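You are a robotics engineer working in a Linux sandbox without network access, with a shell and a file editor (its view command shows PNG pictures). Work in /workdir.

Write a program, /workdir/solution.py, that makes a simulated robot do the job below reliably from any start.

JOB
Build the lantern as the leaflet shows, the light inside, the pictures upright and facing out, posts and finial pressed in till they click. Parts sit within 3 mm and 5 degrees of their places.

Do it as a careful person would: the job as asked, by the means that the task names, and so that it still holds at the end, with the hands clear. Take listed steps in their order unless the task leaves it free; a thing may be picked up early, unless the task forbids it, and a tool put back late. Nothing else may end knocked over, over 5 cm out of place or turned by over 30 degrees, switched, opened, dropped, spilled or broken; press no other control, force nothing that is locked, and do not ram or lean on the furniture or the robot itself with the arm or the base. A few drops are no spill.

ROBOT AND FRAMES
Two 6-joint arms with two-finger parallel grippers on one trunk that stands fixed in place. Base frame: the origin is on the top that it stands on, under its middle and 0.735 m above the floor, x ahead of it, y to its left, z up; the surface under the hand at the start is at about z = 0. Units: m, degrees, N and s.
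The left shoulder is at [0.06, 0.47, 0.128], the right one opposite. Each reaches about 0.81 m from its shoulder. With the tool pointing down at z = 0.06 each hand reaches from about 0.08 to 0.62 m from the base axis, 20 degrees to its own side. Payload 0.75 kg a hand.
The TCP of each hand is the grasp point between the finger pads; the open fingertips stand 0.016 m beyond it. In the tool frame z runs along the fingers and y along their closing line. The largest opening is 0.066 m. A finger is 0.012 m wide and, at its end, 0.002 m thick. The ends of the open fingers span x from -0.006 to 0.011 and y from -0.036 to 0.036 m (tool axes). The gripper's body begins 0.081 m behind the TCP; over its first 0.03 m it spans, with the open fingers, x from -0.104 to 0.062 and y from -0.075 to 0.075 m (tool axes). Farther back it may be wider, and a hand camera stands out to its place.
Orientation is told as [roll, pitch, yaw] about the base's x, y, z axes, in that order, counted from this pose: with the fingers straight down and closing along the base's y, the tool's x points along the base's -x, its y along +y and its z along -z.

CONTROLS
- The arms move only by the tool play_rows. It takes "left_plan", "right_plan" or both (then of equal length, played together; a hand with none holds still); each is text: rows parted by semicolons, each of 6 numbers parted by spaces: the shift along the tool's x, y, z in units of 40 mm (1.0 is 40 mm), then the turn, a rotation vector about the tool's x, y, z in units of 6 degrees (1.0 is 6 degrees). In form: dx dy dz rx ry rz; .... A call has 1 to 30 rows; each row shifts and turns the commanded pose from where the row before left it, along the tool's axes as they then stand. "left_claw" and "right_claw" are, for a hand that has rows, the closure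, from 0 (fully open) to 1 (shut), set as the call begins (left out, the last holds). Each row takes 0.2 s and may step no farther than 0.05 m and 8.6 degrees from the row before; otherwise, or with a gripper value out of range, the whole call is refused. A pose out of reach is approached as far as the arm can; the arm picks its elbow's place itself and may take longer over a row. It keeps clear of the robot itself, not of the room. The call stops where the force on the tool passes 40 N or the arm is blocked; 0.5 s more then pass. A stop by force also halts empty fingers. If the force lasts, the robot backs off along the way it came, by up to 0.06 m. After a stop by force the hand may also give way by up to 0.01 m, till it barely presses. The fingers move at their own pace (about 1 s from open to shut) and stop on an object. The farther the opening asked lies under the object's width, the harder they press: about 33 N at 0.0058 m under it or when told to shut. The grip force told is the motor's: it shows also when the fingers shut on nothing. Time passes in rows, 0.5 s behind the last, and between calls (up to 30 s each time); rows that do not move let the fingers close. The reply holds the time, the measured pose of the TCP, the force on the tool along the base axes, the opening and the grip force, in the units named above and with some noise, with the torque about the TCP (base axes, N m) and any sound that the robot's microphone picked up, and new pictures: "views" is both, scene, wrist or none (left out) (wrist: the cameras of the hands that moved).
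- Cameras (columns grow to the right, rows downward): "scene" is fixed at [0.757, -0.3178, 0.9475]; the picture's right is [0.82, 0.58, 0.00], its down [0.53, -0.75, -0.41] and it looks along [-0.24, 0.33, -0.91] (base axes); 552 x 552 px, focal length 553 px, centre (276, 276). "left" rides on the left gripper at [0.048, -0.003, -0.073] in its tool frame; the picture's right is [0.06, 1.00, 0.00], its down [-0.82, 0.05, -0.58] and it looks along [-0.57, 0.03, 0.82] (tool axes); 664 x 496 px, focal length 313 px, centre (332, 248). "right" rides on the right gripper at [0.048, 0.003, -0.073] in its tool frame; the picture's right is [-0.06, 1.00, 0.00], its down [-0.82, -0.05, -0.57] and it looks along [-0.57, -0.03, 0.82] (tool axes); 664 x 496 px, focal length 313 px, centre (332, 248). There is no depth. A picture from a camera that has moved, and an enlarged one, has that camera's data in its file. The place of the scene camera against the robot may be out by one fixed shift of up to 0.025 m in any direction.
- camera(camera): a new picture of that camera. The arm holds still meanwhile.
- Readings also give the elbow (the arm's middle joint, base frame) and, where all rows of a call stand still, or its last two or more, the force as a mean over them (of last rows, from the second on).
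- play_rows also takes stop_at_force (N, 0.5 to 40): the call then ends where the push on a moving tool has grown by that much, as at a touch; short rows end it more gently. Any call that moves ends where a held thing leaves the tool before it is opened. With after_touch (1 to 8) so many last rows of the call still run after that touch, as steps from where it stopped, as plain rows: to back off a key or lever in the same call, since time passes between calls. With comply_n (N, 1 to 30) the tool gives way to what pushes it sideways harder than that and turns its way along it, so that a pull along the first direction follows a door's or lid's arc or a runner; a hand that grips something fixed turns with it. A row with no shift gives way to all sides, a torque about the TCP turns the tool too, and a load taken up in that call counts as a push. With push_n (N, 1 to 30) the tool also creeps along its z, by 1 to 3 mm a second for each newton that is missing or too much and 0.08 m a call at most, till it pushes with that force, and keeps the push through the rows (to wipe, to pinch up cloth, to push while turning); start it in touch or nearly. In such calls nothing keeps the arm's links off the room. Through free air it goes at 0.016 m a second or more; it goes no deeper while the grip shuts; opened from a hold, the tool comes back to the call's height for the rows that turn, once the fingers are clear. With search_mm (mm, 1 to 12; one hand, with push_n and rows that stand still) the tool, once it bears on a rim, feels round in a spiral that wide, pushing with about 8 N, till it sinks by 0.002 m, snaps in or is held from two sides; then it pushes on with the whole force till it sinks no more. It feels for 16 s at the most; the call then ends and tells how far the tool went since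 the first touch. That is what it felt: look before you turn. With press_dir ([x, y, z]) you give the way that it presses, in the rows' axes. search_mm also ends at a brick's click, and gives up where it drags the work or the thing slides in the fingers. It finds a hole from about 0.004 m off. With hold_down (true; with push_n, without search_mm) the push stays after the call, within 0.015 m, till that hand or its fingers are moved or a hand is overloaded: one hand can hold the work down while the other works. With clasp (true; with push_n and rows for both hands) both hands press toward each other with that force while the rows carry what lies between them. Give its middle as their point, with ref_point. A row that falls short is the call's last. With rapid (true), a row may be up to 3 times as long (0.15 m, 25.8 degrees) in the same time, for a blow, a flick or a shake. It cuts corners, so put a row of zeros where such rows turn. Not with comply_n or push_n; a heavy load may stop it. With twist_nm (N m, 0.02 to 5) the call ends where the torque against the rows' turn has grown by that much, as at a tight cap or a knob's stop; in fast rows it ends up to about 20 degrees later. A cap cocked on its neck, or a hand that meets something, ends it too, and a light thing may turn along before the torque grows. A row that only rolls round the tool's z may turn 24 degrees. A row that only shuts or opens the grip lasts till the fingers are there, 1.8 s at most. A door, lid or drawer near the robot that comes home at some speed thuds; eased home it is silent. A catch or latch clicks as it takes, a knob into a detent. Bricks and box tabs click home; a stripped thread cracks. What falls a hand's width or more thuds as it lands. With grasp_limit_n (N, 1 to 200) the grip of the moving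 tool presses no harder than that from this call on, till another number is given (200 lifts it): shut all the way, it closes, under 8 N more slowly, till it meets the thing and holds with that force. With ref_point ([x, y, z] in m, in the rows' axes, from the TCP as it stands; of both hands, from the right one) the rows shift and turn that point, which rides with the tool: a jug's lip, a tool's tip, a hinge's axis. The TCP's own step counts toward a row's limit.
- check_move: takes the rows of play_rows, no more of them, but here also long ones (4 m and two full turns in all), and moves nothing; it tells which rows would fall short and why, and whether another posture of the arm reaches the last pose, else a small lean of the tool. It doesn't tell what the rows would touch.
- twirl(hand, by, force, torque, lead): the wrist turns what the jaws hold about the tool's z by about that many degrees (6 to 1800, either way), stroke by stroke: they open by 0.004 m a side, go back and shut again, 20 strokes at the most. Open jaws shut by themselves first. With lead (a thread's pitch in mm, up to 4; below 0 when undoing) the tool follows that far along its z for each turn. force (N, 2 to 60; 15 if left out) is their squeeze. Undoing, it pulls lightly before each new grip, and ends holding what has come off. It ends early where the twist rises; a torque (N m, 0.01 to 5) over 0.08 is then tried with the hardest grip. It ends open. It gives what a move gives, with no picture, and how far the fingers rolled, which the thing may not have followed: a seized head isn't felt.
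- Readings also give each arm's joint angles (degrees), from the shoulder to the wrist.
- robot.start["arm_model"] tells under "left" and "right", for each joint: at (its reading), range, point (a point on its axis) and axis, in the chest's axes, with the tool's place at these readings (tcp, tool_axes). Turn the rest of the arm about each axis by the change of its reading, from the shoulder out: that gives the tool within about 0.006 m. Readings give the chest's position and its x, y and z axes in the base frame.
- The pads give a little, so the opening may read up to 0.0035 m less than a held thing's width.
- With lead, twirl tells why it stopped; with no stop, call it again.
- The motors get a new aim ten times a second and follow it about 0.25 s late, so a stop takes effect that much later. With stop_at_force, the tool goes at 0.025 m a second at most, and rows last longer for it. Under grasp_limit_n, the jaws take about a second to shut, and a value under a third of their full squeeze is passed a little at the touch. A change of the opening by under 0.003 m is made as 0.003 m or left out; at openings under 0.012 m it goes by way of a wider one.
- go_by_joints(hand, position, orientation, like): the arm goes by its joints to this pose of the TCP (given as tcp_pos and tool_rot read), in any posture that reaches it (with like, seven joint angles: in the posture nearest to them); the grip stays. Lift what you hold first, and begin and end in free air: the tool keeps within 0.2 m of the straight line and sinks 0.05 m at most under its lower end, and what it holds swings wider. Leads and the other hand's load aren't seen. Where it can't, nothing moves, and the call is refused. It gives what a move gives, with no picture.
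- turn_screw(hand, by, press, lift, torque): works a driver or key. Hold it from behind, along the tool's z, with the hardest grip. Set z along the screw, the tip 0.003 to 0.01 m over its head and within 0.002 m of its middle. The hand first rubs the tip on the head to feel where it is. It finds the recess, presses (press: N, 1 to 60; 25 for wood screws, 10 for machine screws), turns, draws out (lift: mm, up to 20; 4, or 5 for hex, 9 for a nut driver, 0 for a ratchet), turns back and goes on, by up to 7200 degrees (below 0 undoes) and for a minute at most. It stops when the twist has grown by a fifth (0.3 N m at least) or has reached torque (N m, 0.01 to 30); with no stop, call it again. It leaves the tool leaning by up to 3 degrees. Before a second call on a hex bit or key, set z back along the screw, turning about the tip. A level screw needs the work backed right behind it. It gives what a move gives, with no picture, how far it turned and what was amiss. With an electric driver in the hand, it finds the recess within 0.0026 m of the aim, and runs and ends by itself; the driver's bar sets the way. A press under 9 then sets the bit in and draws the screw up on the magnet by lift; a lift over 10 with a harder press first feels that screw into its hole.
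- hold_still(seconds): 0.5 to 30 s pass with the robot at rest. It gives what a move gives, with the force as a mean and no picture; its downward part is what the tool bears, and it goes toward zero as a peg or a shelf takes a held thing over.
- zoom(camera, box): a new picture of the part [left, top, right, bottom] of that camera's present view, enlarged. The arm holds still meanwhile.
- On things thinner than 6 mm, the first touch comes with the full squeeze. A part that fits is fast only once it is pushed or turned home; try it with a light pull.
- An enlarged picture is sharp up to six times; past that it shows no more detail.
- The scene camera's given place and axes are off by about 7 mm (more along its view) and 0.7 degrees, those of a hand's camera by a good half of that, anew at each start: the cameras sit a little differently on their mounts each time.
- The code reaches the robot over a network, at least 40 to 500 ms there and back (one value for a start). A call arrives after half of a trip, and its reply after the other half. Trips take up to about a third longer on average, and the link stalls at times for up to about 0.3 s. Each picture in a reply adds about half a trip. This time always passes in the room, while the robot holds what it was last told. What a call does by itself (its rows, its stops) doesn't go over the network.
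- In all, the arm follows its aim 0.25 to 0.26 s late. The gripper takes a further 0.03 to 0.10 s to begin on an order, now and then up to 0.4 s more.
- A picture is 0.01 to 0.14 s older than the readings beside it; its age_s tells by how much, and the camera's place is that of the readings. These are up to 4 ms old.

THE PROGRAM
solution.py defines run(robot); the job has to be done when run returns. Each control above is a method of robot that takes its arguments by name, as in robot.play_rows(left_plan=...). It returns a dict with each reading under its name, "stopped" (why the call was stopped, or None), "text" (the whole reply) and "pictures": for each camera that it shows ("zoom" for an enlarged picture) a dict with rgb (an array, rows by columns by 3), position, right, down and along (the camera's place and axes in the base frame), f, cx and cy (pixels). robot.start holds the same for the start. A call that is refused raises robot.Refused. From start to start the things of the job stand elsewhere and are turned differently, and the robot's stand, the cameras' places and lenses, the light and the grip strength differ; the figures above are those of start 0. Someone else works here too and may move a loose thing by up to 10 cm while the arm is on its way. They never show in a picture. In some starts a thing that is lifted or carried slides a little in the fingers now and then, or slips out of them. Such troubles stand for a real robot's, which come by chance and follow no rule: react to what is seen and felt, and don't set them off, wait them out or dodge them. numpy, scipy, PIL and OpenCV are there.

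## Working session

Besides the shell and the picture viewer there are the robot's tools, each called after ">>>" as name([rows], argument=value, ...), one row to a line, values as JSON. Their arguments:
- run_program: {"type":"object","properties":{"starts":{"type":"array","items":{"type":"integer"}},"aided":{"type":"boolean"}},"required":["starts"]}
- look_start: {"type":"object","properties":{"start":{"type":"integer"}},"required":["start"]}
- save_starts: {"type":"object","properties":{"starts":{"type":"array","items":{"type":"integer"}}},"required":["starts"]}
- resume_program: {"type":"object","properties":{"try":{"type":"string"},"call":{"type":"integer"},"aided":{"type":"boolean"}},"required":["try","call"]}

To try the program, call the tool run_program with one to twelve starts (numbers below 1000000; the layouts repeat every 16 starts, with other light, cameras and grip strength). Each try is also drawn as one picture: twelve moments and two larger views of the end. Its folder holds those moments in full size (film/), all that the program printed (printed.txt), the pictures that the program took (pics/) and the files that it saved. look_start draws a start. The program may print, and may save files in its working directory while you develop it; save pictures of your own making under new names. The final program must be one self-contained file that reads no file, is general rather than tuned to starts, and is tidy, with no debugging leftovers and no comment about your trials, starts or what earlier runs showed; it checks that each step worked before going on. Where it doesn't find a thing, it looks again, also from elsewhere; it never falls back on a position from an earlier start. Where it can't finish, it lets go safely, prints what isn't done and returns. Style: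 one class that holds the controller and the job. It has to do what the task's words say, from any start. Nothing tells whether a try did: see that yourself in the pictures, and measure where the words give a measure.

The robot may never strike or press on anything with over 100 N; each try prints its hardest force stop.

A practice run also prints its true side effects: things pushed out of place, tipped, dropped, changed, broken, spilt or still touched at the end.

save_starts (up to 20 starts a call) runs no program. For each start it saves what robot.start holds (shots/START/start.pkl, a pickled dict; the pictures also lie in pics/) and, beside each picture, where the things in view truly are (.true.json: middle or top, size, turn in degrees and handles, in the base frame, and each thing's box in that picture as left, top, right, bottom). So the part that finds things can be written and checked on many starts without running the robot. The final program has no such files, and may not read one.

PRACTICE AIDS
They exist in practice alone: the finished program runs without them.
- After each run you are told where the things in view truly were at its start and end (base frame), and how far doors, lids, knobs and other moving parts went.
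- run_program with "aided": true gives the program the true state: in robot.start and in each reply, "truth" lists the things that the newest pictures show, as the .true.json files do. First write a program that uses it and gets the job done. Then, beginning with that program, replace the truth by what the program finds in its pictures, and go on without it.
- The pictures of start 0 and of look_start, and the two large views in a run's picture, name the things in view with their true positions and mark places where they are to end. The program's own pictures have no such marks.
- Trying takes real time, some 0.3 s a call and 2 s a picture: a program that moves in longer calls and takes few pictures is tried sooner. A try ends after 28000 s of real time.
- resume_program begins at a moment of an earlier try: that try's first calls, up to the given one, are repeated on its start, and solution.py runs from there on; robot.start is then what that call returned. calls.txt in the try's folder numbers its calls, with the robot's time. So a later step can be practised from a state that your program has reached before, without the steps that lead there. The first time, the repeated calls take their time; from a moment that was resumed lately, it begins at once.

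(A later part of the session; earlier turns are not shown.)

```bash
cd /workdir && cat src/e_arm.py src/f_robot.py
```

```text
# ---------------------------------------------------------------- the arm

UPPER, CRANK, FORE, HAND = np.hypot(0.3, 0.06), np.arctan2(0.06, 0.3), 0.3, 0.2
LOWEST = np.array([-100, -60, 27, -140, 18, -168]) * DEG
HIGHEST = np.array([100, 67, 150, 140, 121, 168]) * DEG
LEVER = np.array([0.6, 0.6, 0.45, 0.22, 0.22, 0.1])
STIFFNESS = np.array([43, 265, 227, 78, 37, 10.4])
FRICTION = np.array([0.25, 0.7, 0.45, 0.15, 0.17, 0.28]) * DEG
RUN_UP = np.array([0.45, 0.4, 0.6, 1.0, 1.0, 1.0]) * DEG


def chain(shoulder, q):
    """The tool's pose, and a point and the direction of each joint's axis."""
    swing = about_z(q[0])
    fore = swing @ about_y(q[1] + q[2])
    elbow = shoulder + UPPER * swing @ about_y(q[1] + CRANK)[:, 2]
    wrist = elbow + FORE * fore[:, 2]
    rolled = fore @ about_z(q[3])
    rot = rolled @ about_y(q[4]) @ about_z(q[5])
    points = np.array([shoulder, shoulder, elbow, wrist, wrist, wrist])
    axes = np.array([Z, swing[:, 1], swing[:, 1], fore[:, 2], rolled[:, 1], rot[:, 2]])
    return pose(wrist + HAND * rot[:, 2], rot), points, axes


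def jacobian(shoulder, q):
    tool, points, axes = chain(shoulder, q)
    return np.c_[np.cross(axes, tool[:3, 3] - points), axes].T


def joints_for(shoulder, tool, near=None):
    """Joint angles for a tool pose, elbow up; beyond reach the arm is simply stretched."""
    wrist = tool[:3, 3] - HAND * tool[:3, 2] - shoulder
    bend = np.arccos(np.clip((wrist @ wrist - UPPER ** 2 - FORE ** 2) / (2 * UPPER * FORE), -1, 1))
    lean = np.arctan2(np.hypot(*wrist[:2]), wrist[2]) - np.arctan2(FORE * np.sin(bend), UPPER + FORE * np.cos(bend))
    swing = np.arctan2(wrist[1], wrist[0])
    m = (about_z(swing) @ about_y(lean + bend)).T @ tool[:3, :3]
    q = np.array([swing, lean - CRANK, bend + CRANK, np.arctan2(m[1, 2], m[0, 2]),
                  np.arccos(np.clip(m[2, 2], -1, 1)), np.arctan2(m[2, 1], -m[2, 0])])
    return q if near is None else near + (q - near + np.pi) % (2 * np.pi) - np.pi


def in_range(q, margin=0.0):
    return bool((q > LOWEST + margin).all() and (q < HIGHEST - margin).all())


def weight_levers(shoulder, q):
    """The moment of the arm's own weight about each joint, in N m."""
    tool, points, axes = chain(shoulder, q)
    places = np.array([(points[1] + points[2]) / 2, (points[2] + points[3]) / 2,
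                       apply(tool, (-0.01, 0, -0.12))])
    loads = np.array([0.72, 0.62, 0.52])[:, None] * -9.8 * Z
    borne = (0, 0, 1, 2, 2, 2)
    return np.array([axes[j] @ np.cross(places[borne[j]:] - points[j], loads[borne[j]:]).sum(axis=0)
                     for j in range(6)])


def row_text(poses):
    rows = []
    for a, b in zip(poses, poses[1:]):
        step = inverse(a) @ b
        rows.append(" ".join("%.5f" % v for v in np.r_[step[:3, 3] / 0.04, turn_vector(step[:3, :3]) / (6 * DEG)]))
    return ";".join(rows)


def arm_balls(shoulder, q, balls):
    """The hand's balls and some along the two links, in the world."""
    tool, points, _ = chain(shoulder, q)
    shares = np.linspace(0, 1, 6)[1:, None]
    links = np.vstack([points[1] + shares * (points[2] - points[1]), points[2] + shares * (points[3] - points[2])])
    return np.vstack([placed(tool, balls), np.c_[links, np.full(len(links), 0.037)]])


def span(a, b):
    """About how far the hand goes between two sets of joint angles."""
    return np.linalg.norm((b - a) * LEVER)


# ---------------------------------------------------------------- learning an arm's errors

def nearness(a, b, width):
    return np.exp(-0.5 * cdist(a * LEVER, b * LEVER, "sqeuclidean") / width ** 2)


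def posture(shoulder, q, mileage):
    """The ways in which the true tool pose may differ from the read one: everywhere, nearby, by play."""
    rates, whole = jacobian(shoulder, q), pivoted(chain(shoulder, q)[0][:3, 3] - shoulder)
    return SimpleNamespace(
        q=q, mileage=mileage,
        everywhere=np.c_[whole @ np.sqrt(spread(12, 0.5)), rates * 1.5 * DEG,
                         rates * weight_levers(shoulder, q) * 0.2 * DEG],
        nearby=np.c_[rates * 0.6 * DEG, np.sqrt(spread(1.5, 0.3))],
        play=np.c_[rates * 0.1 * DEG, np.sqrt(spread(0.3, 0.05))])


def stacked(postures):
    return SimpleNamespace(**{key: np.vstack([getattr(p, key) for p in postures]) for key in vars(postures[0])})


def kinship(a, b):
    """Covariance between the reading errors at two stacks of postures."""
    each = np.ones((6, 6))
    return (a.everywhere @ b.everywhere.T + a.nearby @ b.nearby.T * np.kron(nearness(a.q, b.q, 0.15), each)
            + a.play @ b.play.T * np.kron(np.exp(-np.abs(a.mileage - b.mileage.T) / 0.01), each))


def error_model(sights):
    """Regression over sights: (posture, error seen there, its covariance)."""
    postures, errors, noises = zip(*sights)
    postures = stacked(postures)
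    weights = np.linalg.inv(kinship(postures, postures) + block_diag(*noises))
    return SimpleNamespace(postures=postures, weights=weights, gains=weights @ np.concatenate(errors))


def reading_error(model, at):
    """The step from the read tool pose to the true one, and its covariance."""
    at = stacked([at])
    if model is None:
        return np.zeros(6), kinship(at, at)
    kin = kinship(at, model.postures)
    return kin @ model.gains, kinship(at, at) - kin @ model.weights @ kin.T


def leads(shoulder, seen, qs, sides):
    """How far each joint's aim has to lead its angle, at rest after moving to these sides.

    seen holds earlier (angles, sides, leads); a side of 0 marks a joint that told nothing.
    """
    count = len(seen)
    angles = np.array([s[0] for s in seen] + list(qs))
    signs = np.array([s[1] for s in seen] + list(sides))
    sag = np.array([weight_levers(shoulder, q) for q in angles]) / STIFFNESS
    result = signs * FRICTION - sag
    close, closest = (nearness(angles, angles[:count], width) for width in (0.15, 0.015))
    for j in range(6):
        use = np.flatnonzero(signs[:count, j])
        if len(use):
            side, load = signs[:, j], sag[:, j] / DEG
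            terms = np.c_[0.3 + 0 * side, 0.4 * load, 0.25 * side, 0.2 * side * np.abs(load)]
            alike = np.outer(side, side[use])
            kin = (terms @ terms[use].T + close[:, use] * (0.12 ** 2 + 0.08 ** 2 * alike)
                   + closest[:, use] * 0.08 ** 2 * (1 + alike))
            missed = np.array([seen[k][2][j] for k in use]) - result[use, j]
            result[count:, j] += kin[count:] @ np.linalg.solve(kin[use] + 0.1 ** 2 * np.eye(len(use)), missed)
    return result[count:]


def eased(count):
    """Shares of a way that starts and ends slowly, in steps of at most 1 / count."""
    steps = np.r_[0.3, 0.7, np.ones(max(int(np.ceil(count - 2.1)), 0)), 0.7, 0.3, 0.1]
    return np.cumsum(steps) / steps.sum()


def strain(q):
    """How awkward a posture is."""
    bend, wrist = (q[2] - CRANK) / DEG, q[4] / DEG
    return (max(50 - bend, 0) / 20) ** 2 + (max(45 - wrist, 0) / 20) ** 2 + (max(abs(q[3]) / DEG - 70, 0) / 40) ** 2


# ---------------------------------------------------------------- the controller and the job

def tool_reading(state, name):
    rot = Rotation.from_euler("xyz", state[name + "_tool_rot"], degrees=True)
    return pose(state[name + "_tcp_pos"], rot.as_matrix() @ DOWN)


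def camera_reading(picture):
    rot = Rotation.from_matrix(np.c_[picture["right"], picture["down"], picture["along"]])
    return pose(picture["position"], rot.as_matrix())


def camera_node(name, picture, parent, mm, deg):
    at = camera_reading(picture) if parent is None else inverse(parent.at) @ camera_reading(picture)
    axes = np.kron(np.eye(2), at[:3, :3])
    return node(name, at, parent=parent, cov=axes @ spread(mm, deg) @ axes.T, wide=view_of(picture, None))


def new_arm(start, name):
    tool = node(name, tool_reading(start, name), cov=None)
    chest = pose(start["chest position"], np.transpose(start["chest axes"]))
    shoulder = apply(chest, start["arm_model"][name]["point"][1])
    fingers = [node("finger", np.eye(4), finger_mesh(side, backs), tool, tracked=backs[0] < 30, masks=True, side=side)
               for side in (1, -1) for backs in ((25, 0), (97, 65, 42, 28, 25))]
    return SimpleNamespace(
        name=name, tool=tool, shoulder=shoulder, fingers=fingers,
        palm=node("palm", np.eye(4), PALM, tool, tracked=False, masks=True),
        lens=node("lens", np.eye(4), LENS, tool, tracked=False, masks=True),
        forearm=node("forearm", np.eye(4), FOREARM, tracked=False, masks=True),
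        camera=camera_node(name, start["pictures"][name], tool, (3, 3, 6), 0.4),
        q=joints_for(shoulder, tool.at), aim=None, side=np.zeros(6), edge=np.zeros(6),
        mileage=0.0, rests=[], sights=[], errors=None, held=None)


class LanternBuilder:
    """Moves the arms, keeps a model of the table up to date from the pictures, and builds the lantern."""

    def __init__(self, robot):
        self.robot = robot
        self.state = dict(robot.start)
        self.dice = np.random.default_rng(0)
        self.arms = [new_arm(robot.start, name) for name in HANDS]
        self.scene = camera_node("scene", robot.start["pictures"]["scene"], None, (8, 8, 14), 0.9)
        self.things, self.fitting = [], None
        self.heading, self.shunned, self.daring = None, [], 0.0
        self.set_kit()
        self.sense()

    # ------------------------------------------------------------ readings

    def call(self, control, **arguments):
        try:
            reply = getattr(self.robot, control)(**arguments)
        except self.robot.Refused as refusal:
            raise RuntimeError(f"{control} was refused: {refusal}") from None
        heard = str(reply.get("heard"))
        if self.fitting and ("snap" in heard or "pop" in heard):
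            self.fitting.clicked = "pop" not in heard
        self.state.update(reply)
        self.sense()
        return reply

    def sense(self):
        for arm in self.arms:
            arm.read, arm.gap = tool_reading(self.state, arm.name), self.state[arm.name + "_finger_gap"]
            arm.force = np.array(self.state[arm.name + "_contact_force"])
            q = joints_for(arm.shoulder, arm.read)
            arm.mileage, arm.q = arm.mileage + span(arm.q, q), q
            error, arm.tool.cov = self.error_at(arm, q)
            arm.tool.at = nudged(arm.read, error)
            for finger in arm.fingers:
                finger.at = pose(Y * finger.side * arm.gap / 2)
            points = chain(arm.shoulder, q)[1]
            arm.forearm.at = pose(points[2], about_z(q[0]) @ about_y(q[1] + q[2]))

    def error_at(self, arm, q):
        return reading_error(arm.errors, posture(arm.shoulder, q, arm.mileage + span(arm.q, q)))

    def joints_to_read(self, arm, tool):
        """The joint angles that the arm will read when its tool truly has this pose."""
        q = joints_for(arm.shoulder, tool)
        for _ in range(3):
            q = joints_for(arm.shoulder, nudged(tool, -self.error_at(arm, q)[0]), q)
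        return q

    def other(self, arm):
        return self.arms[arm is self.arms[0]]

    # ------------------------------------------------------------ moving the joints

    def jump(self, arm, q):
        """Gives the arm an absolute aim, from which rows can then be counted."""
        tool = chain(arm.shoulder, q)[0]
        angles = Rotation.from_matrix(tool[:3, :3] @ DOWN).as_euler("xyz", degrees=True)
        self.call("go_by_joints", hand=arm.name, position=tool[:3, 3].tolist(), orientation=angles.tolist())
        arm.aim, arm.side = q, np.zeros(6)

    def play(self, arm, aims, **options):
        """Plays joint aims as rows, split where they would be too long; tells why they were stopped, if they were."""
        rows = [arm.aim]
        for aim in aims:
            last = rows[-1]
            step = step_between(chain(arm.shoulder, last)[0], chain(arm.shoulder, aim)[0])
            count = 1 + int(max(np.linalg.norm(step[:3]) / 0.046, np.linalg.norm(step[3:]) / (8 * DEG)))
            rows += [last + (aim - last) * (k + 1) / count for k in range(count)]
        for first in range(0, len(rows) - 1, 30):
            part = rows[first:first + 31]
            options[arm.name + "_plan"] = row_text([chain(arm.shoulder, q)[0] for q in part])
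            reply = self.call("play_rows", **options)
            arm.aim = part[-1]
            if reply["stopped"]:
                self.jump(arm, self.idle_aim(arm))
                return reply["stopped"]
        return None

    def drive(self, arm, path, free=True, **options):
        """Leads the read joint angles along a path, allowing for each joint's sag and friction.

        Where the hand ends in free air, the leads that the joints needed are noted for next time.
        """
        here, side, run, sides = arm.q, arm.side, np.zeros(6), []
        for q in path:
            moving = np.abs(q - here) > np.where(np.sign(q - here) == side, 0.02, 0.07) * DEG
            heading = np.where(moving, np.sign(q - here), side)
            run = np.where(heading == side, run, 0) + moving * np.abs(q - here)
            here, side = np.where(moving, q, here), heading
            sides.append(side)
        lead = leads(arm.shoulder, arm.rests, [arm.q, *path], [arm.side, *sides])
        gone = np.cumsum(np.abs(np.diff([arm.q, *path], axis=0)), axis=0)
        unturned = np.cumprod(np.array(sides) * arm.side > 0, axis=0)
        aims = path + lead[1:] + (arm.edge - lead[0]) * unturned * np.exp(-gone / (2 * DEG))
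        aims[:, 2] = np.maximum(aims[:, 2], CRANK + 5 * DEG)
        stopped = self.play(arm, aims, **options)
        if stopped:
            raise RuntimeError(f"the {arm.name} arm was {stopped}")
        arm.side, arm.edge = side, arm.aim - (arm.q if free else path[-1])
        if free:
            arm.rests = (arm.rests + [(arm.q, side * (run > 0.3 * DEG), arm.edge)])[-120:]

    @staticmethod
    def idle_aim(arm):
        return arm.q + leads(arm.shoulder, arm.rests, [arm.q], [np.zeros(6)])[0]

    def rest(self, arm):
        """Takes the lead off the joints, so that they do not creep on."""
        self.play(arm, [self.idle_aim(arm)])
        arm.side = np.zeros(6)

    @staticmethod
    def opening(arm, gap):
        return {arm.name + "_claw": float(np.clip(1 - gap / WIDEST, 0, 1))}

    def claw(self, arm, gap):
        self.play(arm, [arm.aim], **self.opening(arm, gap))

    def line(self, arm, start, end, step):
        """Joint angles along a straight way between two true tool poses."""
        way = step_between(start, end)
        shares = eased(max(np.linalg.norm(way[:3]), 0.15 * np.linalg.norm(way[3:])) / step)
        return np.array([self.joints_to_read(arm, nudged(start, way * share)) for share in shares])

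    def glide(self, arm, tool, step=0.012, free=True):
        """Moves the tool straight to a true pose."""
        self.drive(arm, self.line(arm, arm.tool.at, tool, step), free)

    def land(self, arm, tool, onward=()):
        """Comes down to a true pose with every joint sliding, which ends the same way each time.

        From there the tool goes on through the onward poses, where it may touch something.
        """
        goal = self.joints_to_read(arm, tool)
        run = goal - self.joints_to_read(arm, shifted(tool, Z * 0.014))
        run = np.where(run < -0.05 * DEG, -1, 1) * np.maximum(np.abs(run), RUN_UP)
        path = [(arm.q + goal - run) / 2, goal - run, goal - run, *(goal - np.outer(1 - eased(4), run))]
        self.drive(arm, np.array(path + [self.joints_to_read(arm, at) for at in onward]), free=not onward)

    def press(self, arm, forces):
        """Pushes straight down at the fingertips with one force after the other, till the part clicks."""
        rates = jacobian(arm.shoulder, arm.q)
        torques = -(rates[:3] + np.cross(rates[3:].T, arm.read[:3, :3] @ PINCH).T)[2]
        start = arm.q + leads(arm.shoulder, arm.rests, [arm.q], [np.clip(torques / 0.1, -1, 1)])[0]
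        for force in forces:
            aim = start + force * torques / STIFFNESS
            if self.play(arm, [(arm.aim + aim) / 2, aim, aim]) or self.fitting.clicked:
                break
        self.play(arm, [(arm.aim + self.idle_aim(arm)) / 2, self.idle_aim(arm)])
        arm.side = np.zeros(6)

    # ------------------------------------------------------------ keeping clear

    def balls_of(self, arm, gap=None, held=True):
        balls = hand_balls(arm.gap if gap is None else gap)
        balls[:, 3] += 0.02 * np.maximum(-balls[:, 2], 0)
        return np.vstack([balls, placed(arm.held.at, part_balls(arm.held))]) if arm.held and held else balls

    def filled(self, arm, tool=None):
        """The balls that the arm fills at a true tool pose, or where it is."""
        q = joints_for(arm.shoulder, arm.tool.at if tool is None else tool)
        return arm_balls(arm.shoulder, q, self.balls_of(arm))

    def space(self, arm, without=(), gap=None, held=True, others=None):
        """What the arm has to keep clear of; `others` are balls, the other arm's if not given."""
        without = [*without, *(each.held for each in self.arms)]
        things = [item for item in self.things if not any(item is other for other in without)]
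        return SimpleNamespace(arm=arm, boxes=boxes_of(things), balls=self.balls_of(arm, gap, held),
                               others=self.filled(self.other(arm)) if others is None else others)

    @staticmethod
    def room(space, q):
        balls = arm_balls(space.arm.shoulder, q, space.balls)
        room = gaps(balls, space.boxes).min()
        return min(room, gap_between(balls, space.others) - 0.008) if len(space.others) else room

    def cost(self, space, tool, least=1.5 * MM, ample=10 * MM):
        """How awkward and tight a true tool pose is; infinite where it cannot be taken."""
        arm, wrist, least = space.arm, tool[:3, 3] - HAND * tool[:3, 2], least - self.daring
        if wrist[2] < 0.05 or np.linalg.norm(wrist - arm.shoulder) > UPPER + FORE - 0.003:
            return np.inf
        q = joints_for(arm.shoulder, tool)
        room = self.room(space, q) if in_range(q) else -np.inf
        if room <= least:
            return np.inf
        read = joints_for(arm.shoulder, nudged(tool, -self.error_at(arm, q)[0]))
        setbacks = sum(its_arm is arm and span(q, goal) < 0.04 for its_arm, goal in self.shunned)
        tight = (max(ample - room, 0) / (ample - least)) ** 2
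        return strain(read) + 2 * tight + 2 * setbacks if in_range(read) else np.inf

    def route(self, space, start, goal, margin, headroom):
        """A way through joint space, found in a lazily checked road map."""
        shoulder = space.arm.shoulder

        def room_at(q):
            hand = placed(chain(shoulder, q)[0], space.balls)
            return min(self.room(space, q), (hand[:, 2] - hand[:, 3]).min() - headroom)

        ends = [(q, room_at(q) - 2 * MM) for q in (start, goal)]

        def clear(q):
            return room_at(q) >= min([margin] + [room + 0.2 * span(q, end) for end, room in ends])

        def passable(a, b):
            shares = np.linspace(0, 1, 3 + int(span(a, b) / 0.01))[1:-1]
            return all(clear(a + (b - a) * s) for s in self.dice.permutation(shares))

        if passable(start, goal):
            return [start, goal]
        above = [joints_for(shoulder, shifted(chain(shoulder, q)[0], Z * rise))
                 for q in (start, goal) for rise in (0.04, 0.1)]
        stops = [start, goal] + [q for q in above if in_range(q) and clear(q)]
        for scatter in (0.05, 0.08, 0.12, 0.2):
            for share in np.clip(self.dice.uniform(-0.3, 1.3, 70), 0, 1):
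                aside = self.dice.normal(size=6) * 0.7 - (0, 1, 0, 0, 0, 0)
                q = start + (goal - start) * share + scatter * aside / LEVER
                if in_range(q) and clear(q):
                    stops.append(q)
            lengths, checked = cdist(stops * LEVER, stops * LEVER) + 0.06, set()
            for _ in range(250):
                far, before = dijkstra(lengths, indices=1, return_predecessors=True)
                if np.isinf(far[0]):
                    break
                way = [0]
                while way[-1] != 1:
                    way.append(before[way[-1]])
                for a, b in zip(way, way[1:]):
                    if (a, b) not in checked and not passable(stops[a], stops[b]):
                        lengths[a, b] = lengths[b, a] = np.inf
                        break
                    checked.add((a, b))
                else:
                    return [stops[k] for k in way]
        return None

    def travel(self, arm, tool, **options):
        """Takes the tool to a true pose by a clear way."""
        start, goal = joints_for(arm.shoulder, arm.tool.at), joints_for(arm.shoulder, tool)
        self.heading, space = (arm, goal), self.space(arm)
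        way = self.route(space, start, goal, 0.025, HEADROOM) or self.route(space, start, goal, 0.008, 0)
        if way is None:
            raise RuntimeError(f"the {arm.name} arm has no clear way")
        path = []
        for a, b in zip(way, way[1:]):
            path += [a + (b - a) * s for s in eased(max(span(a, b) / 0.03, np.linalg.norm(b - a) / (7 * DEG)))]
        self.drive(arm, np.array([self.joints_to_read(arm, chain(arm.shoulder, q)[0]) for q in path]), **options)

    @staticmethod
    def parking(arm):
        return pose(arm.shoulder + (0.3, 0, 0.13), DOWN)

    def park(self, arm):
        self.travel(arm, self.parking(arm))

    def make_way(self, arm, tools):
        """Sends the other arm off if it is near any of these tool poses."""
        other = self.other(arm)
        if min(gap_between(self.filled(arm, tool), self.filled(other)) for tool in tools) < 0.05:
            self.park(other)
```

```bash
cd /workdir && cat src/g_sight.py
```

```text
    # ------------------------------------------------------------ looking

    def snap(self, camera, focus=None, radius=0.06):
        """A new view from a camera, enlarged round the focus if there is one."""
        if focus is not None:
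            local, size = apply(inverse(world(camera)), focus), np.array(camera.wide.size)
            half = size * np.clip(radius * camera.wide.f / max(local[2], NEAR) / size.min(), 1 / 12, 1 / 2)
            middle = np.clip(pixels(camera.wide, local), half, size - half)
            box = np.round(np.r_[middle - half, middle + half]).astype(int).tolist()
            return view_of(self.call("zoom", camera=camera.name, box=box)["pictures"]["zoom"], camera)
        return view_of(self.call("camera", camera=camera.name)["pictures"][camera.name], camera)

    def close_ups(self, part, cameras, point=None):
        """Views of a part: whole ones from a hand that is at it, enlarged ones from farther off."""
        focus, views = apply(world(part), part.middle if point is None else point), []
        for camera in cameras:
            near = np.linalg.norm(world(camera)[:3, 3] - focus) < 0.16
            views.append(self.snap(camera) if near else self.snap(camera, focus, part.radius + 0.04))
        return views

    def all_cameras(self):
        return [arm.camera for arm in self.arms] + [self.scene]

    def bodies(self):
        return self.things + [part for arm in self.arms for part in (*arm.fingers, arm.palm, arm.lens, arm.forearm)]

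    def family(self, part):
        """A part with all that stands on it."""
        return [other for other in [self.base, *self.parts] if rides_on(other, part)]

    def measure(self, views, part=None, doubts=()):
        """Fits the hands, the cameras, the loose base and a part to the views, and learns the arms' errors."""
        bodies, base = self.bodies(), self.base
        frames = [arm.tool for arm in self.arms] + [self.scene, base] + ([part] if part else [])
        expected, before = [frame.at for frame in frames], [np.trace(arm.tool.cov) for arm in self.arms]
        self.scene.cov = self.scene.cov + spread(0.1, 0.02)
        base.cov = base.cov + doubt(base, 0.3, 0.3)
        for arm in self.arms:
            own = [view for view in views if view.camera is arm.camera]
            if own and np.trace(arm.tool.cov[:3, :3]) > (1.2 * MM) ** 2:
                lock_on(own, bodies, arm.tool, [t for t in self.things if t is not arm.held], widening(arm.tool.cov))
        if np.trace(base.cov[:3, :3]) > (1.5 * MM) ** 2 and not base.lost:
            lock_on(views, bodies, base, self.family(base), widening(base.cov))
        if part:
            lock_on(views, bodies, part, [part], [doubt(part, *each) for each in doubts], part.good)
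        result = fit(views, bodies, [(f, at, f.cov + spread(0.005, 0.001)) for f, at in zip(frames, expected)])
        share, length = support(result, self.family(base))
        if length > 60 and share < 0.6:
            for frame, at in zip(frames, expected):
                frame.at = at
            base.cov = base.cov + doubt(base, *JOLT)
            raise RuntimeError("the base is not where it was")
        for k, frame in enumerate(frames):
            frame.cov = result.cov[6 * k:6 * k + 6, 6 * k:6 * k + 6]
        for arm, unsure in zip(self.arms, before):
            if any(view.camera is arm.camera for view in views) and np.trace(arm.tool.cov) < 0.8 * unsure:
                error, noise = step_between(arm.read, arm.tool.at), arm.tool.cov + spread(0.05, 0.02)
                arm.sights = (arm.sights + [(posture(arm.shoulder, arm.q, arm.mileage), error, noise)])[-70:]
                arm.errors = error_model(arm.sights)
        return result

    def sees(self, part, views, doubts):
        """Measures a part, and tells whether it is there; one that is hidden is taken to be."""
        expected = part.at
        if glance(views, self.bodies(), part, [part])[1] < HIDDEN:
            self.measure(views)
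            return True
        there = evidence(*support(self.measure(views, part, doubts), [part])) > -1.5
        if not there:
            part.at = expected
        return there

    # ------------------------------------------------------------ watching with a free hand

    @staticmethod
    def lookouts(arm, focus):
        """Tool poses from which the hand's camera has the focus clear of its fingers."""
        mount = arm.camera.at
        sight = mount[:3, :3] @ unit((0, -0.33, 1))
        pitch = np.arctan2(sight[0], sight[2])
        for bearing, rise, distance, roll in itertools.product(
                range(0, 360, 15), (25, 35, 48, 62), (0.2, 0.27, 0.35), (0, 90, 180, 270)):
            rot = about_z(bearing * DEG) @ about_y((90 + rise) * DEG) @ about_z(roll * DEG)
            eye = focus - distance * rot[:, 2]
            rot = rot @ about_y(-pitch)
            yield pose(eye - rot @ mount[:3, 3], rot)

    def watch(self, arm, focus, busy=()):
        """Puts the hand where its camera sees the focus past all things and past the other arm at its busy poses."""
        other, camera = self.other(arm), arm.camera
        crowd = np.vstack([self.filled(other, tool) for tool in [other.tool.at, *busy]])
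        blinds = np.vstack([self.filled(other, tool) for tool in busy or [other.tool.at]])
        space, now = self.space(arm, others=crowd), joints_for(arm.shoulder, arm.tool.at)
        scene_line, tries, rated = unit(focus - self.scene.at[:3, 3]), [], []
        for tool in [arm.tool.at, *self.lookouts(arm, focus)]:
            q, eye = joints_for(arm.shoulder, tool), tool @ camera.at
            line, (u, v) = focus - eye[:3, 3], pixels(camera.wide, apply(inverse(eye), focus)) / camera.wide.size
            if in_range(q, 3 * DEG) and abs(u - 0.5) < 0.3 and 0.08 < v < 0.36 and line @ eye[:3, 2] > 0.1:
                effort = 0.3 * strain(q) + 0.8 * span(now, q) + 0.4 * (tool is not arm.tool.at)
                tries.append((effort + 2 * np.linalg.norm(line) + 3 * (unit(line) @ scene_line) ** 2, tool, q, line))
        for cost, tool, q, line in sorted(tries, key=FIRST):
            if len(rated) > 5 and cost > min(rated, key=FIRST)[0]:
                break
            if self.room(space, q) > 0.035:
                ray = np.c_[focus - np.outer(np.linspace(0.03, 0.2, 18), unit(line)), np.zeros(18)]
                free = min(gaps(ray, space.boxes).min(), gap_between(ray, blinds) + 0.005)
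                rated.append((cost + 3 * np.clip(1 - free / 0.012, 0, 1.5), tool))
        tool = min(rated, key=FIRST)[1] if rated else self.parking(arm)
        if tool is not arm.tool.at:
            self.travel(arm, tool)
            self.rest(arm)
            self.measure([self.snap(camera)])

    # ------------------------------------------------------------ finding the kit

    def set_kit(self):
        """Makes the model of the board and what stands on it; the leaflet's stand is a slope behind it.

        The panels lean loosely in their racks, so their edges are not used to measure anything else.
        """
        self.board = board = thing("board", np.eye(4))
        self.base = thing("base", pose(Z * 18 * MM), board)
        self.base.cov = doubt(self.base, 0.5, 0.5)
        self.posts = [thing("post", pose(np.r_[at, 11] * MM), board) for at in POST_HOLDERS]
        self.panels = [thing("panel", pose(np.r_[at, 0] * MM), board) for at in PANEL_RACKS]
        for panel in self.panels:
            panel.tracked = False
        self.puck, self.roof, self.finial = (thing(name, np.eye(4), board) for name in ("puck", "roof", "finial"))
        self.parts = [self.puck, *self.posts, *self.panels, self.roof, self.finial]
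        self.kit = [board, self.base, *self.posts, *self.panels]
        self.kit += [thing("holder", pose(np.r_[at, 0] * MM), board) for at in POST_HOLDERS + [FINIAL_HOLDER]]
        self.kit += [thing("rack", pose(np.r_[at, 0] * MM), board) for at in PANEL_RACKS]
        self.leaflet = thing("leaflet", pose((-0.195, 0, -BOARD_TOP), about_y(-27.5 * DEG)), board)

    def calibrate_camera(self, arm):
        """Finds how the hand's camera sits on its mount from the outline of the fingers."""
        camera, nominal, tries = arm.camera, arm.camera.at, []
        views = [view_of(self.robot.start["pictures"][arm.name], camera), self.snap(camera)]
        for seed in range(8):
            camera.at = nominal
            coarse(views, arm.fingers, camera, camera.cov * (1 + seed % 2), seed)
            result = fit(views, arm.fingers, [(camera, nominal, camera.cov)], (12, 6, 4))
            tries.append((support(result, arm.fingers)[0], camera.at))
        camera.at = max(tries, key=FIRST)[1]

    def blobs(self, view, part):
        """Where patches of the part's colours lie that the model does not explain, the best in size first."""
        green, gold, wood = hues(view.rgb)
        light, bodies, camera, found = view.rgb.mean(axis=2), self.bodies(), world(view.camera), []
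        shades = {GREEN: green, GOLD: gold * (light > 35),
                  WHITE: (1 - green) * (1 - wood) * (light > 1.2 * np.median(light))}
        drawn, leaflet = render(view, bodies), [k for k, body in enumerate(bodies) if body is self.leaflet]
        for tone, area in part.patches.items():
            explained = np.isin(drawn.tone, (tone, HOLE, GREY)) | np.isin(drawn.body, leaflet)
            mask = (shades[tone] > 0.5) & ~ndimage.binary_dilation(explained[drawn.face], iterations=2)
            if tone == WHITE:
                mask = ndimage.binary_opening(mask, iterations=2)
            labels, _ = ndimage.label(ndimage.binary_dilation(mask, iterations=2))
            for k, box in enumerate(ndimage.find_objects(labels)):
                rows, columns = np.nonzero((labels[box] == k + 1) & mask[box])
                middle = columns.mean() + box[1].start, rows.mean() + box[0].start
                ray = camera[:3, :3] @ np.r_[(middle - view.centre) / view.f, 1]
                depth = (0.025 - camera[2, 3]) / min(ray[2], -1e-3)
                place, size = camera[:3, 3] + depth * ray, len(rows) * (depth / view.f) ** 2
                if 0.2 < place[0] < 0.74 and abs(place[1]) < 0.6 and area / 8 < size < area * 6:
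                    found.append((abs(np.log(size / area)), place))
        return [place for _, place in sorted(found, key=FIRST)]

    def find_kit(self):
        """Finds the board by the green base on it, and ties the world frame to it."""
        board, kit = self.board, self.kit
        bodies, scene = self.bodies() + kit, (self.scene, self.scene.at, self.scene.cov)
        view, tries = self.snap(self.scene, (0.38, -0.04, 0), 0.45), []
        for place in self.blobs(view, self.base)[:5]:
            board.at = pose((*place[:2], BOARD_TOP))
            coarse([view], bodies, board, spread((12, 12, 8), (0.7, 0.7, 5)))
            tries.append((support(fit([view], bodies, [(board, board.at, spread(10, 2))]), kit)[0], board.at))
        share, seen = max(tries, key=FIRST, default=(0, None))
        if share < 0.4:
            return False
        board.at = pose((*seen[:2, 3], BOARD_TOP), about_z(np.arctan2(seen[1, 0], seen[0, 0])))
        self.scene.at = board.at @ inverse(seen) @ self.scene.at
        on_table = board, board.at, spread((15, 15, 0.01), (0.01, 0.01, 6))
        self.scene.cov = fit([view], bodies, [scene, on_table]).cov[:6, :6]
        fit([view], bodies, [scene])
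        self.things, leaflet = kit + [self.leaflet], self.leaflet
        if lock_on([view], self.bodies(), leaflet, [leaflet], widening(spread((15, 20, 1), (0.2, 0.5, 3))), 0.7) < 0.4:
            leaflet.boxes = leaflet.boxes + (0.015, 0, 0, 0.015, 0.03, 0, 0)
        leaflet.tracked = False
        return True

    def face_panel(self, panel):
        """Measures how a panel leans in its rack, and turns its model so that x points out of the picture."""
        view, = self.close_ups(panel, [self.scene])
        bodies, panel.tracked = self.bodies(), True
        lock_on([view], bodies, panel, [panel], [doubt(panel, *each) for each in LEANS], panel.good)
        panel.tracked = False
        drawn = render(view, bodies)
        face = np.isin(drawn.body[drawn.face], [k for k, body in enumerate(bodies) if body is panel])
        light = view.rgb.mean(axis=2)[ndimage.binary_erosion(face, iterations=12)]
        if len(light) > 2000:
            pictured = np.percentile(light, 3) < 0.75 * np.percentile(light, 80)
            if pictured != (apply(inverse(world(panel)), self.scene.at[:3, 3])[0] > 0):
                panel.at = panel.at @ pose(rot=about_z(np.pi))
        panel.home = panel.at

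    def find_hands(self):
        """Lets each hand look at the base from high up, and moves the world frame to where the arms have it."""
        for arm in self.arms:
            side = np.sign(arm.shoulder[1])
            rot = about_z(side * 90 * DEG) @ about_y(40 * DEG) @ about_z(np.pi) @ DOWN
            self.travel(arm, pose(self.board.at[:3, 3] + (-0.03, side * 0.17, 0.2), rot))
            self.measure([self.snap(arm.camera)])
        shift = np.mean([step_between(arm.tool.at, arm.read) for arm in self.arms], axis=0) * (1, 1, 0, 0, 0, 0)
        for frame in (self.board, self.scene):
            frame.at = nudged(frame.at, shift)
        for arm in self.arms:
            arm.sights = [(at, error + shift, noise) for at, error, noise in arm.sights]
            arm.errors = error_model(arm.sights) if arm.sights else None
        self.sense()

    # ------------------------------------------------------------ finding loose parts

    def resting(self, part, place, eye):
        """The poses in which a part may rest on the line from an eye to a place, each with its slack."""
        inset = ((0.15, 0.3) - np.abs(apply(inverse(self.board.at), place)[:2])).min()
        for floor in itertools.compress((0, BOARD_TOP), (inset < 0.015, inset > -0.015)):
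            for tilt, height, yaws, slack in part.rests:
                middle = place + (eye - place) * (floor + height * MM - place[2]) / (eye - place)[2]
                for yaw in yaws:
                    at = pose(middle, about_z(yaw * DEG) @ about_y(tilt * DEG)) @ pose(-part.middle)
                    yield inverse(self.board.at) @ at, slack

    def recognise(self, part, place, views):
        """Tries the ways a part can rest at about this place, and keeps the one that the views bear out best."""
        family, part.tracked, wide, tries = self.family(part), True, 5 + 40 * part.radius, []
        bodies = [body for body in self.bodies() if not rides_on(body, part)] + family
        tools = [(arm.tool, arm.tool.at, arm.tool.cov) for arm in self.arms if arm.camera is views[0].camera]
        for expected, (mm, deg) in self.resting(part, place, world(views[0].camera)[:3, 3]):
            part.at = expected
            cov = doubt(part, (wide, wide, mm), (deg, deg, 14))
            coarse(views, bodies, part, cov)
            share, length = support(fit(views, bodies, [(part, expected, cov), *tools]), family)
            off = step_between(expected, part.at)
            odds = evidence(share, length) - deg / 2 - off @ np.linalg.solve(cov, off) / 2
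            tries.append((odds, share * (length > HIDDEN), part.at))
            for tool, at, _ in tools:
                tool.at = at
        _, share, part.at = max(tries, key=FIRST)
        part.cov = doubt(part, 2, 3)
        return share

    def spot(self, part, views):
        """Looks for a loose part in the views, and enters it in the model if it is there."""
        self.things = [item for item in self.things if not rides_on(item, part)]
        part.parent, part.lost, tries = self.board, True, []
        for view, place in ((view, place) for view in views for place in self.blobs(view, part)[:4]):
            tries.append((self.recognise(part, place, [self.snap(view.camera, place, part.radius + 0.03)]), part.at))
            if tries[-1][0] > part.good:
                break
        share, part.at = max(tries, key=FIRST, default=(0, part.at))
        if share > SURE:
            self.things += self.family(part)
            part.lost = part.studied = part.tracked = False

    def study(self, part):
        """Looks at a part from a hand as well, since one view leaves its place and tilt in doubt."""
        place = apply(world(part), part.middle)
        arm = min(self.arms, key=lambda each: np.linalg.norm(place - each.shoulder) + bool(each.held))
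        self.watch(arm, place)
        views = [self.snap(camera, place, part.radius + 0.03) for camera in (arm.camera, self.scene)]
        part.lost, part.studied = self.recognise(part, place, views) < SURE, True

    def scene_views(self):
        middle = self.board.at[:3, 3]
        return [self.snap(self.scene, middle + (0, side * 0.22, 0), 0.3) for side in (-1, 1)]

    def search_views(self):
        """Ever more views of the table: as it is, with the arms out of the way, then from the hands."""
        yield from self.scene_views()
        for arm in self.arms:
            self.park(arm)
        yield from self.scene_views()
        for out, ahead in itertools.product((0.26, 0.08), (0.1, -0.1)):
            for arm in self.arms:
                self.watch(arm, apply(self.board.at, (ahead, np.sign(arm.shoulder[1]) * out, 0)))
                yield self.snap(arm.camera)

    def in_place(self, part):
        """Whether the scene camera leaves the part where the model has it."""
        share, length = glance(self.close_ups(part, [self.scene]), self.bodies(), part, self.family(part))
        return length < 15 or share > 0.45

    def review(self):
        """Checks that the loose things still lie where the model has them, and looks for those that do not."""
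        for part in (self.base, self.puck, self.roof, self.finial):
            if part.parent is self.board and not part.lost:
                part.lost = not self.in_place(part)
        for part in self.parts:
            if part.parent is self.base and part.lost:
                part.lost = not self.in_place(part)
                part.seated &= not part.lost
        for part in (*self.posts, *self.panels):
            if part.lost and any(item is part for item in self.things):
                part.parent, part.at = self.board, part.home
                part.lost = not self.in_place(part)
        for part in (self.base, *self.parts):
            if part.lost:
                self.spot(part, self.search_views())
        for part in (self.base, *self.parts):
            if not part.studied:
                self.study(part)
```

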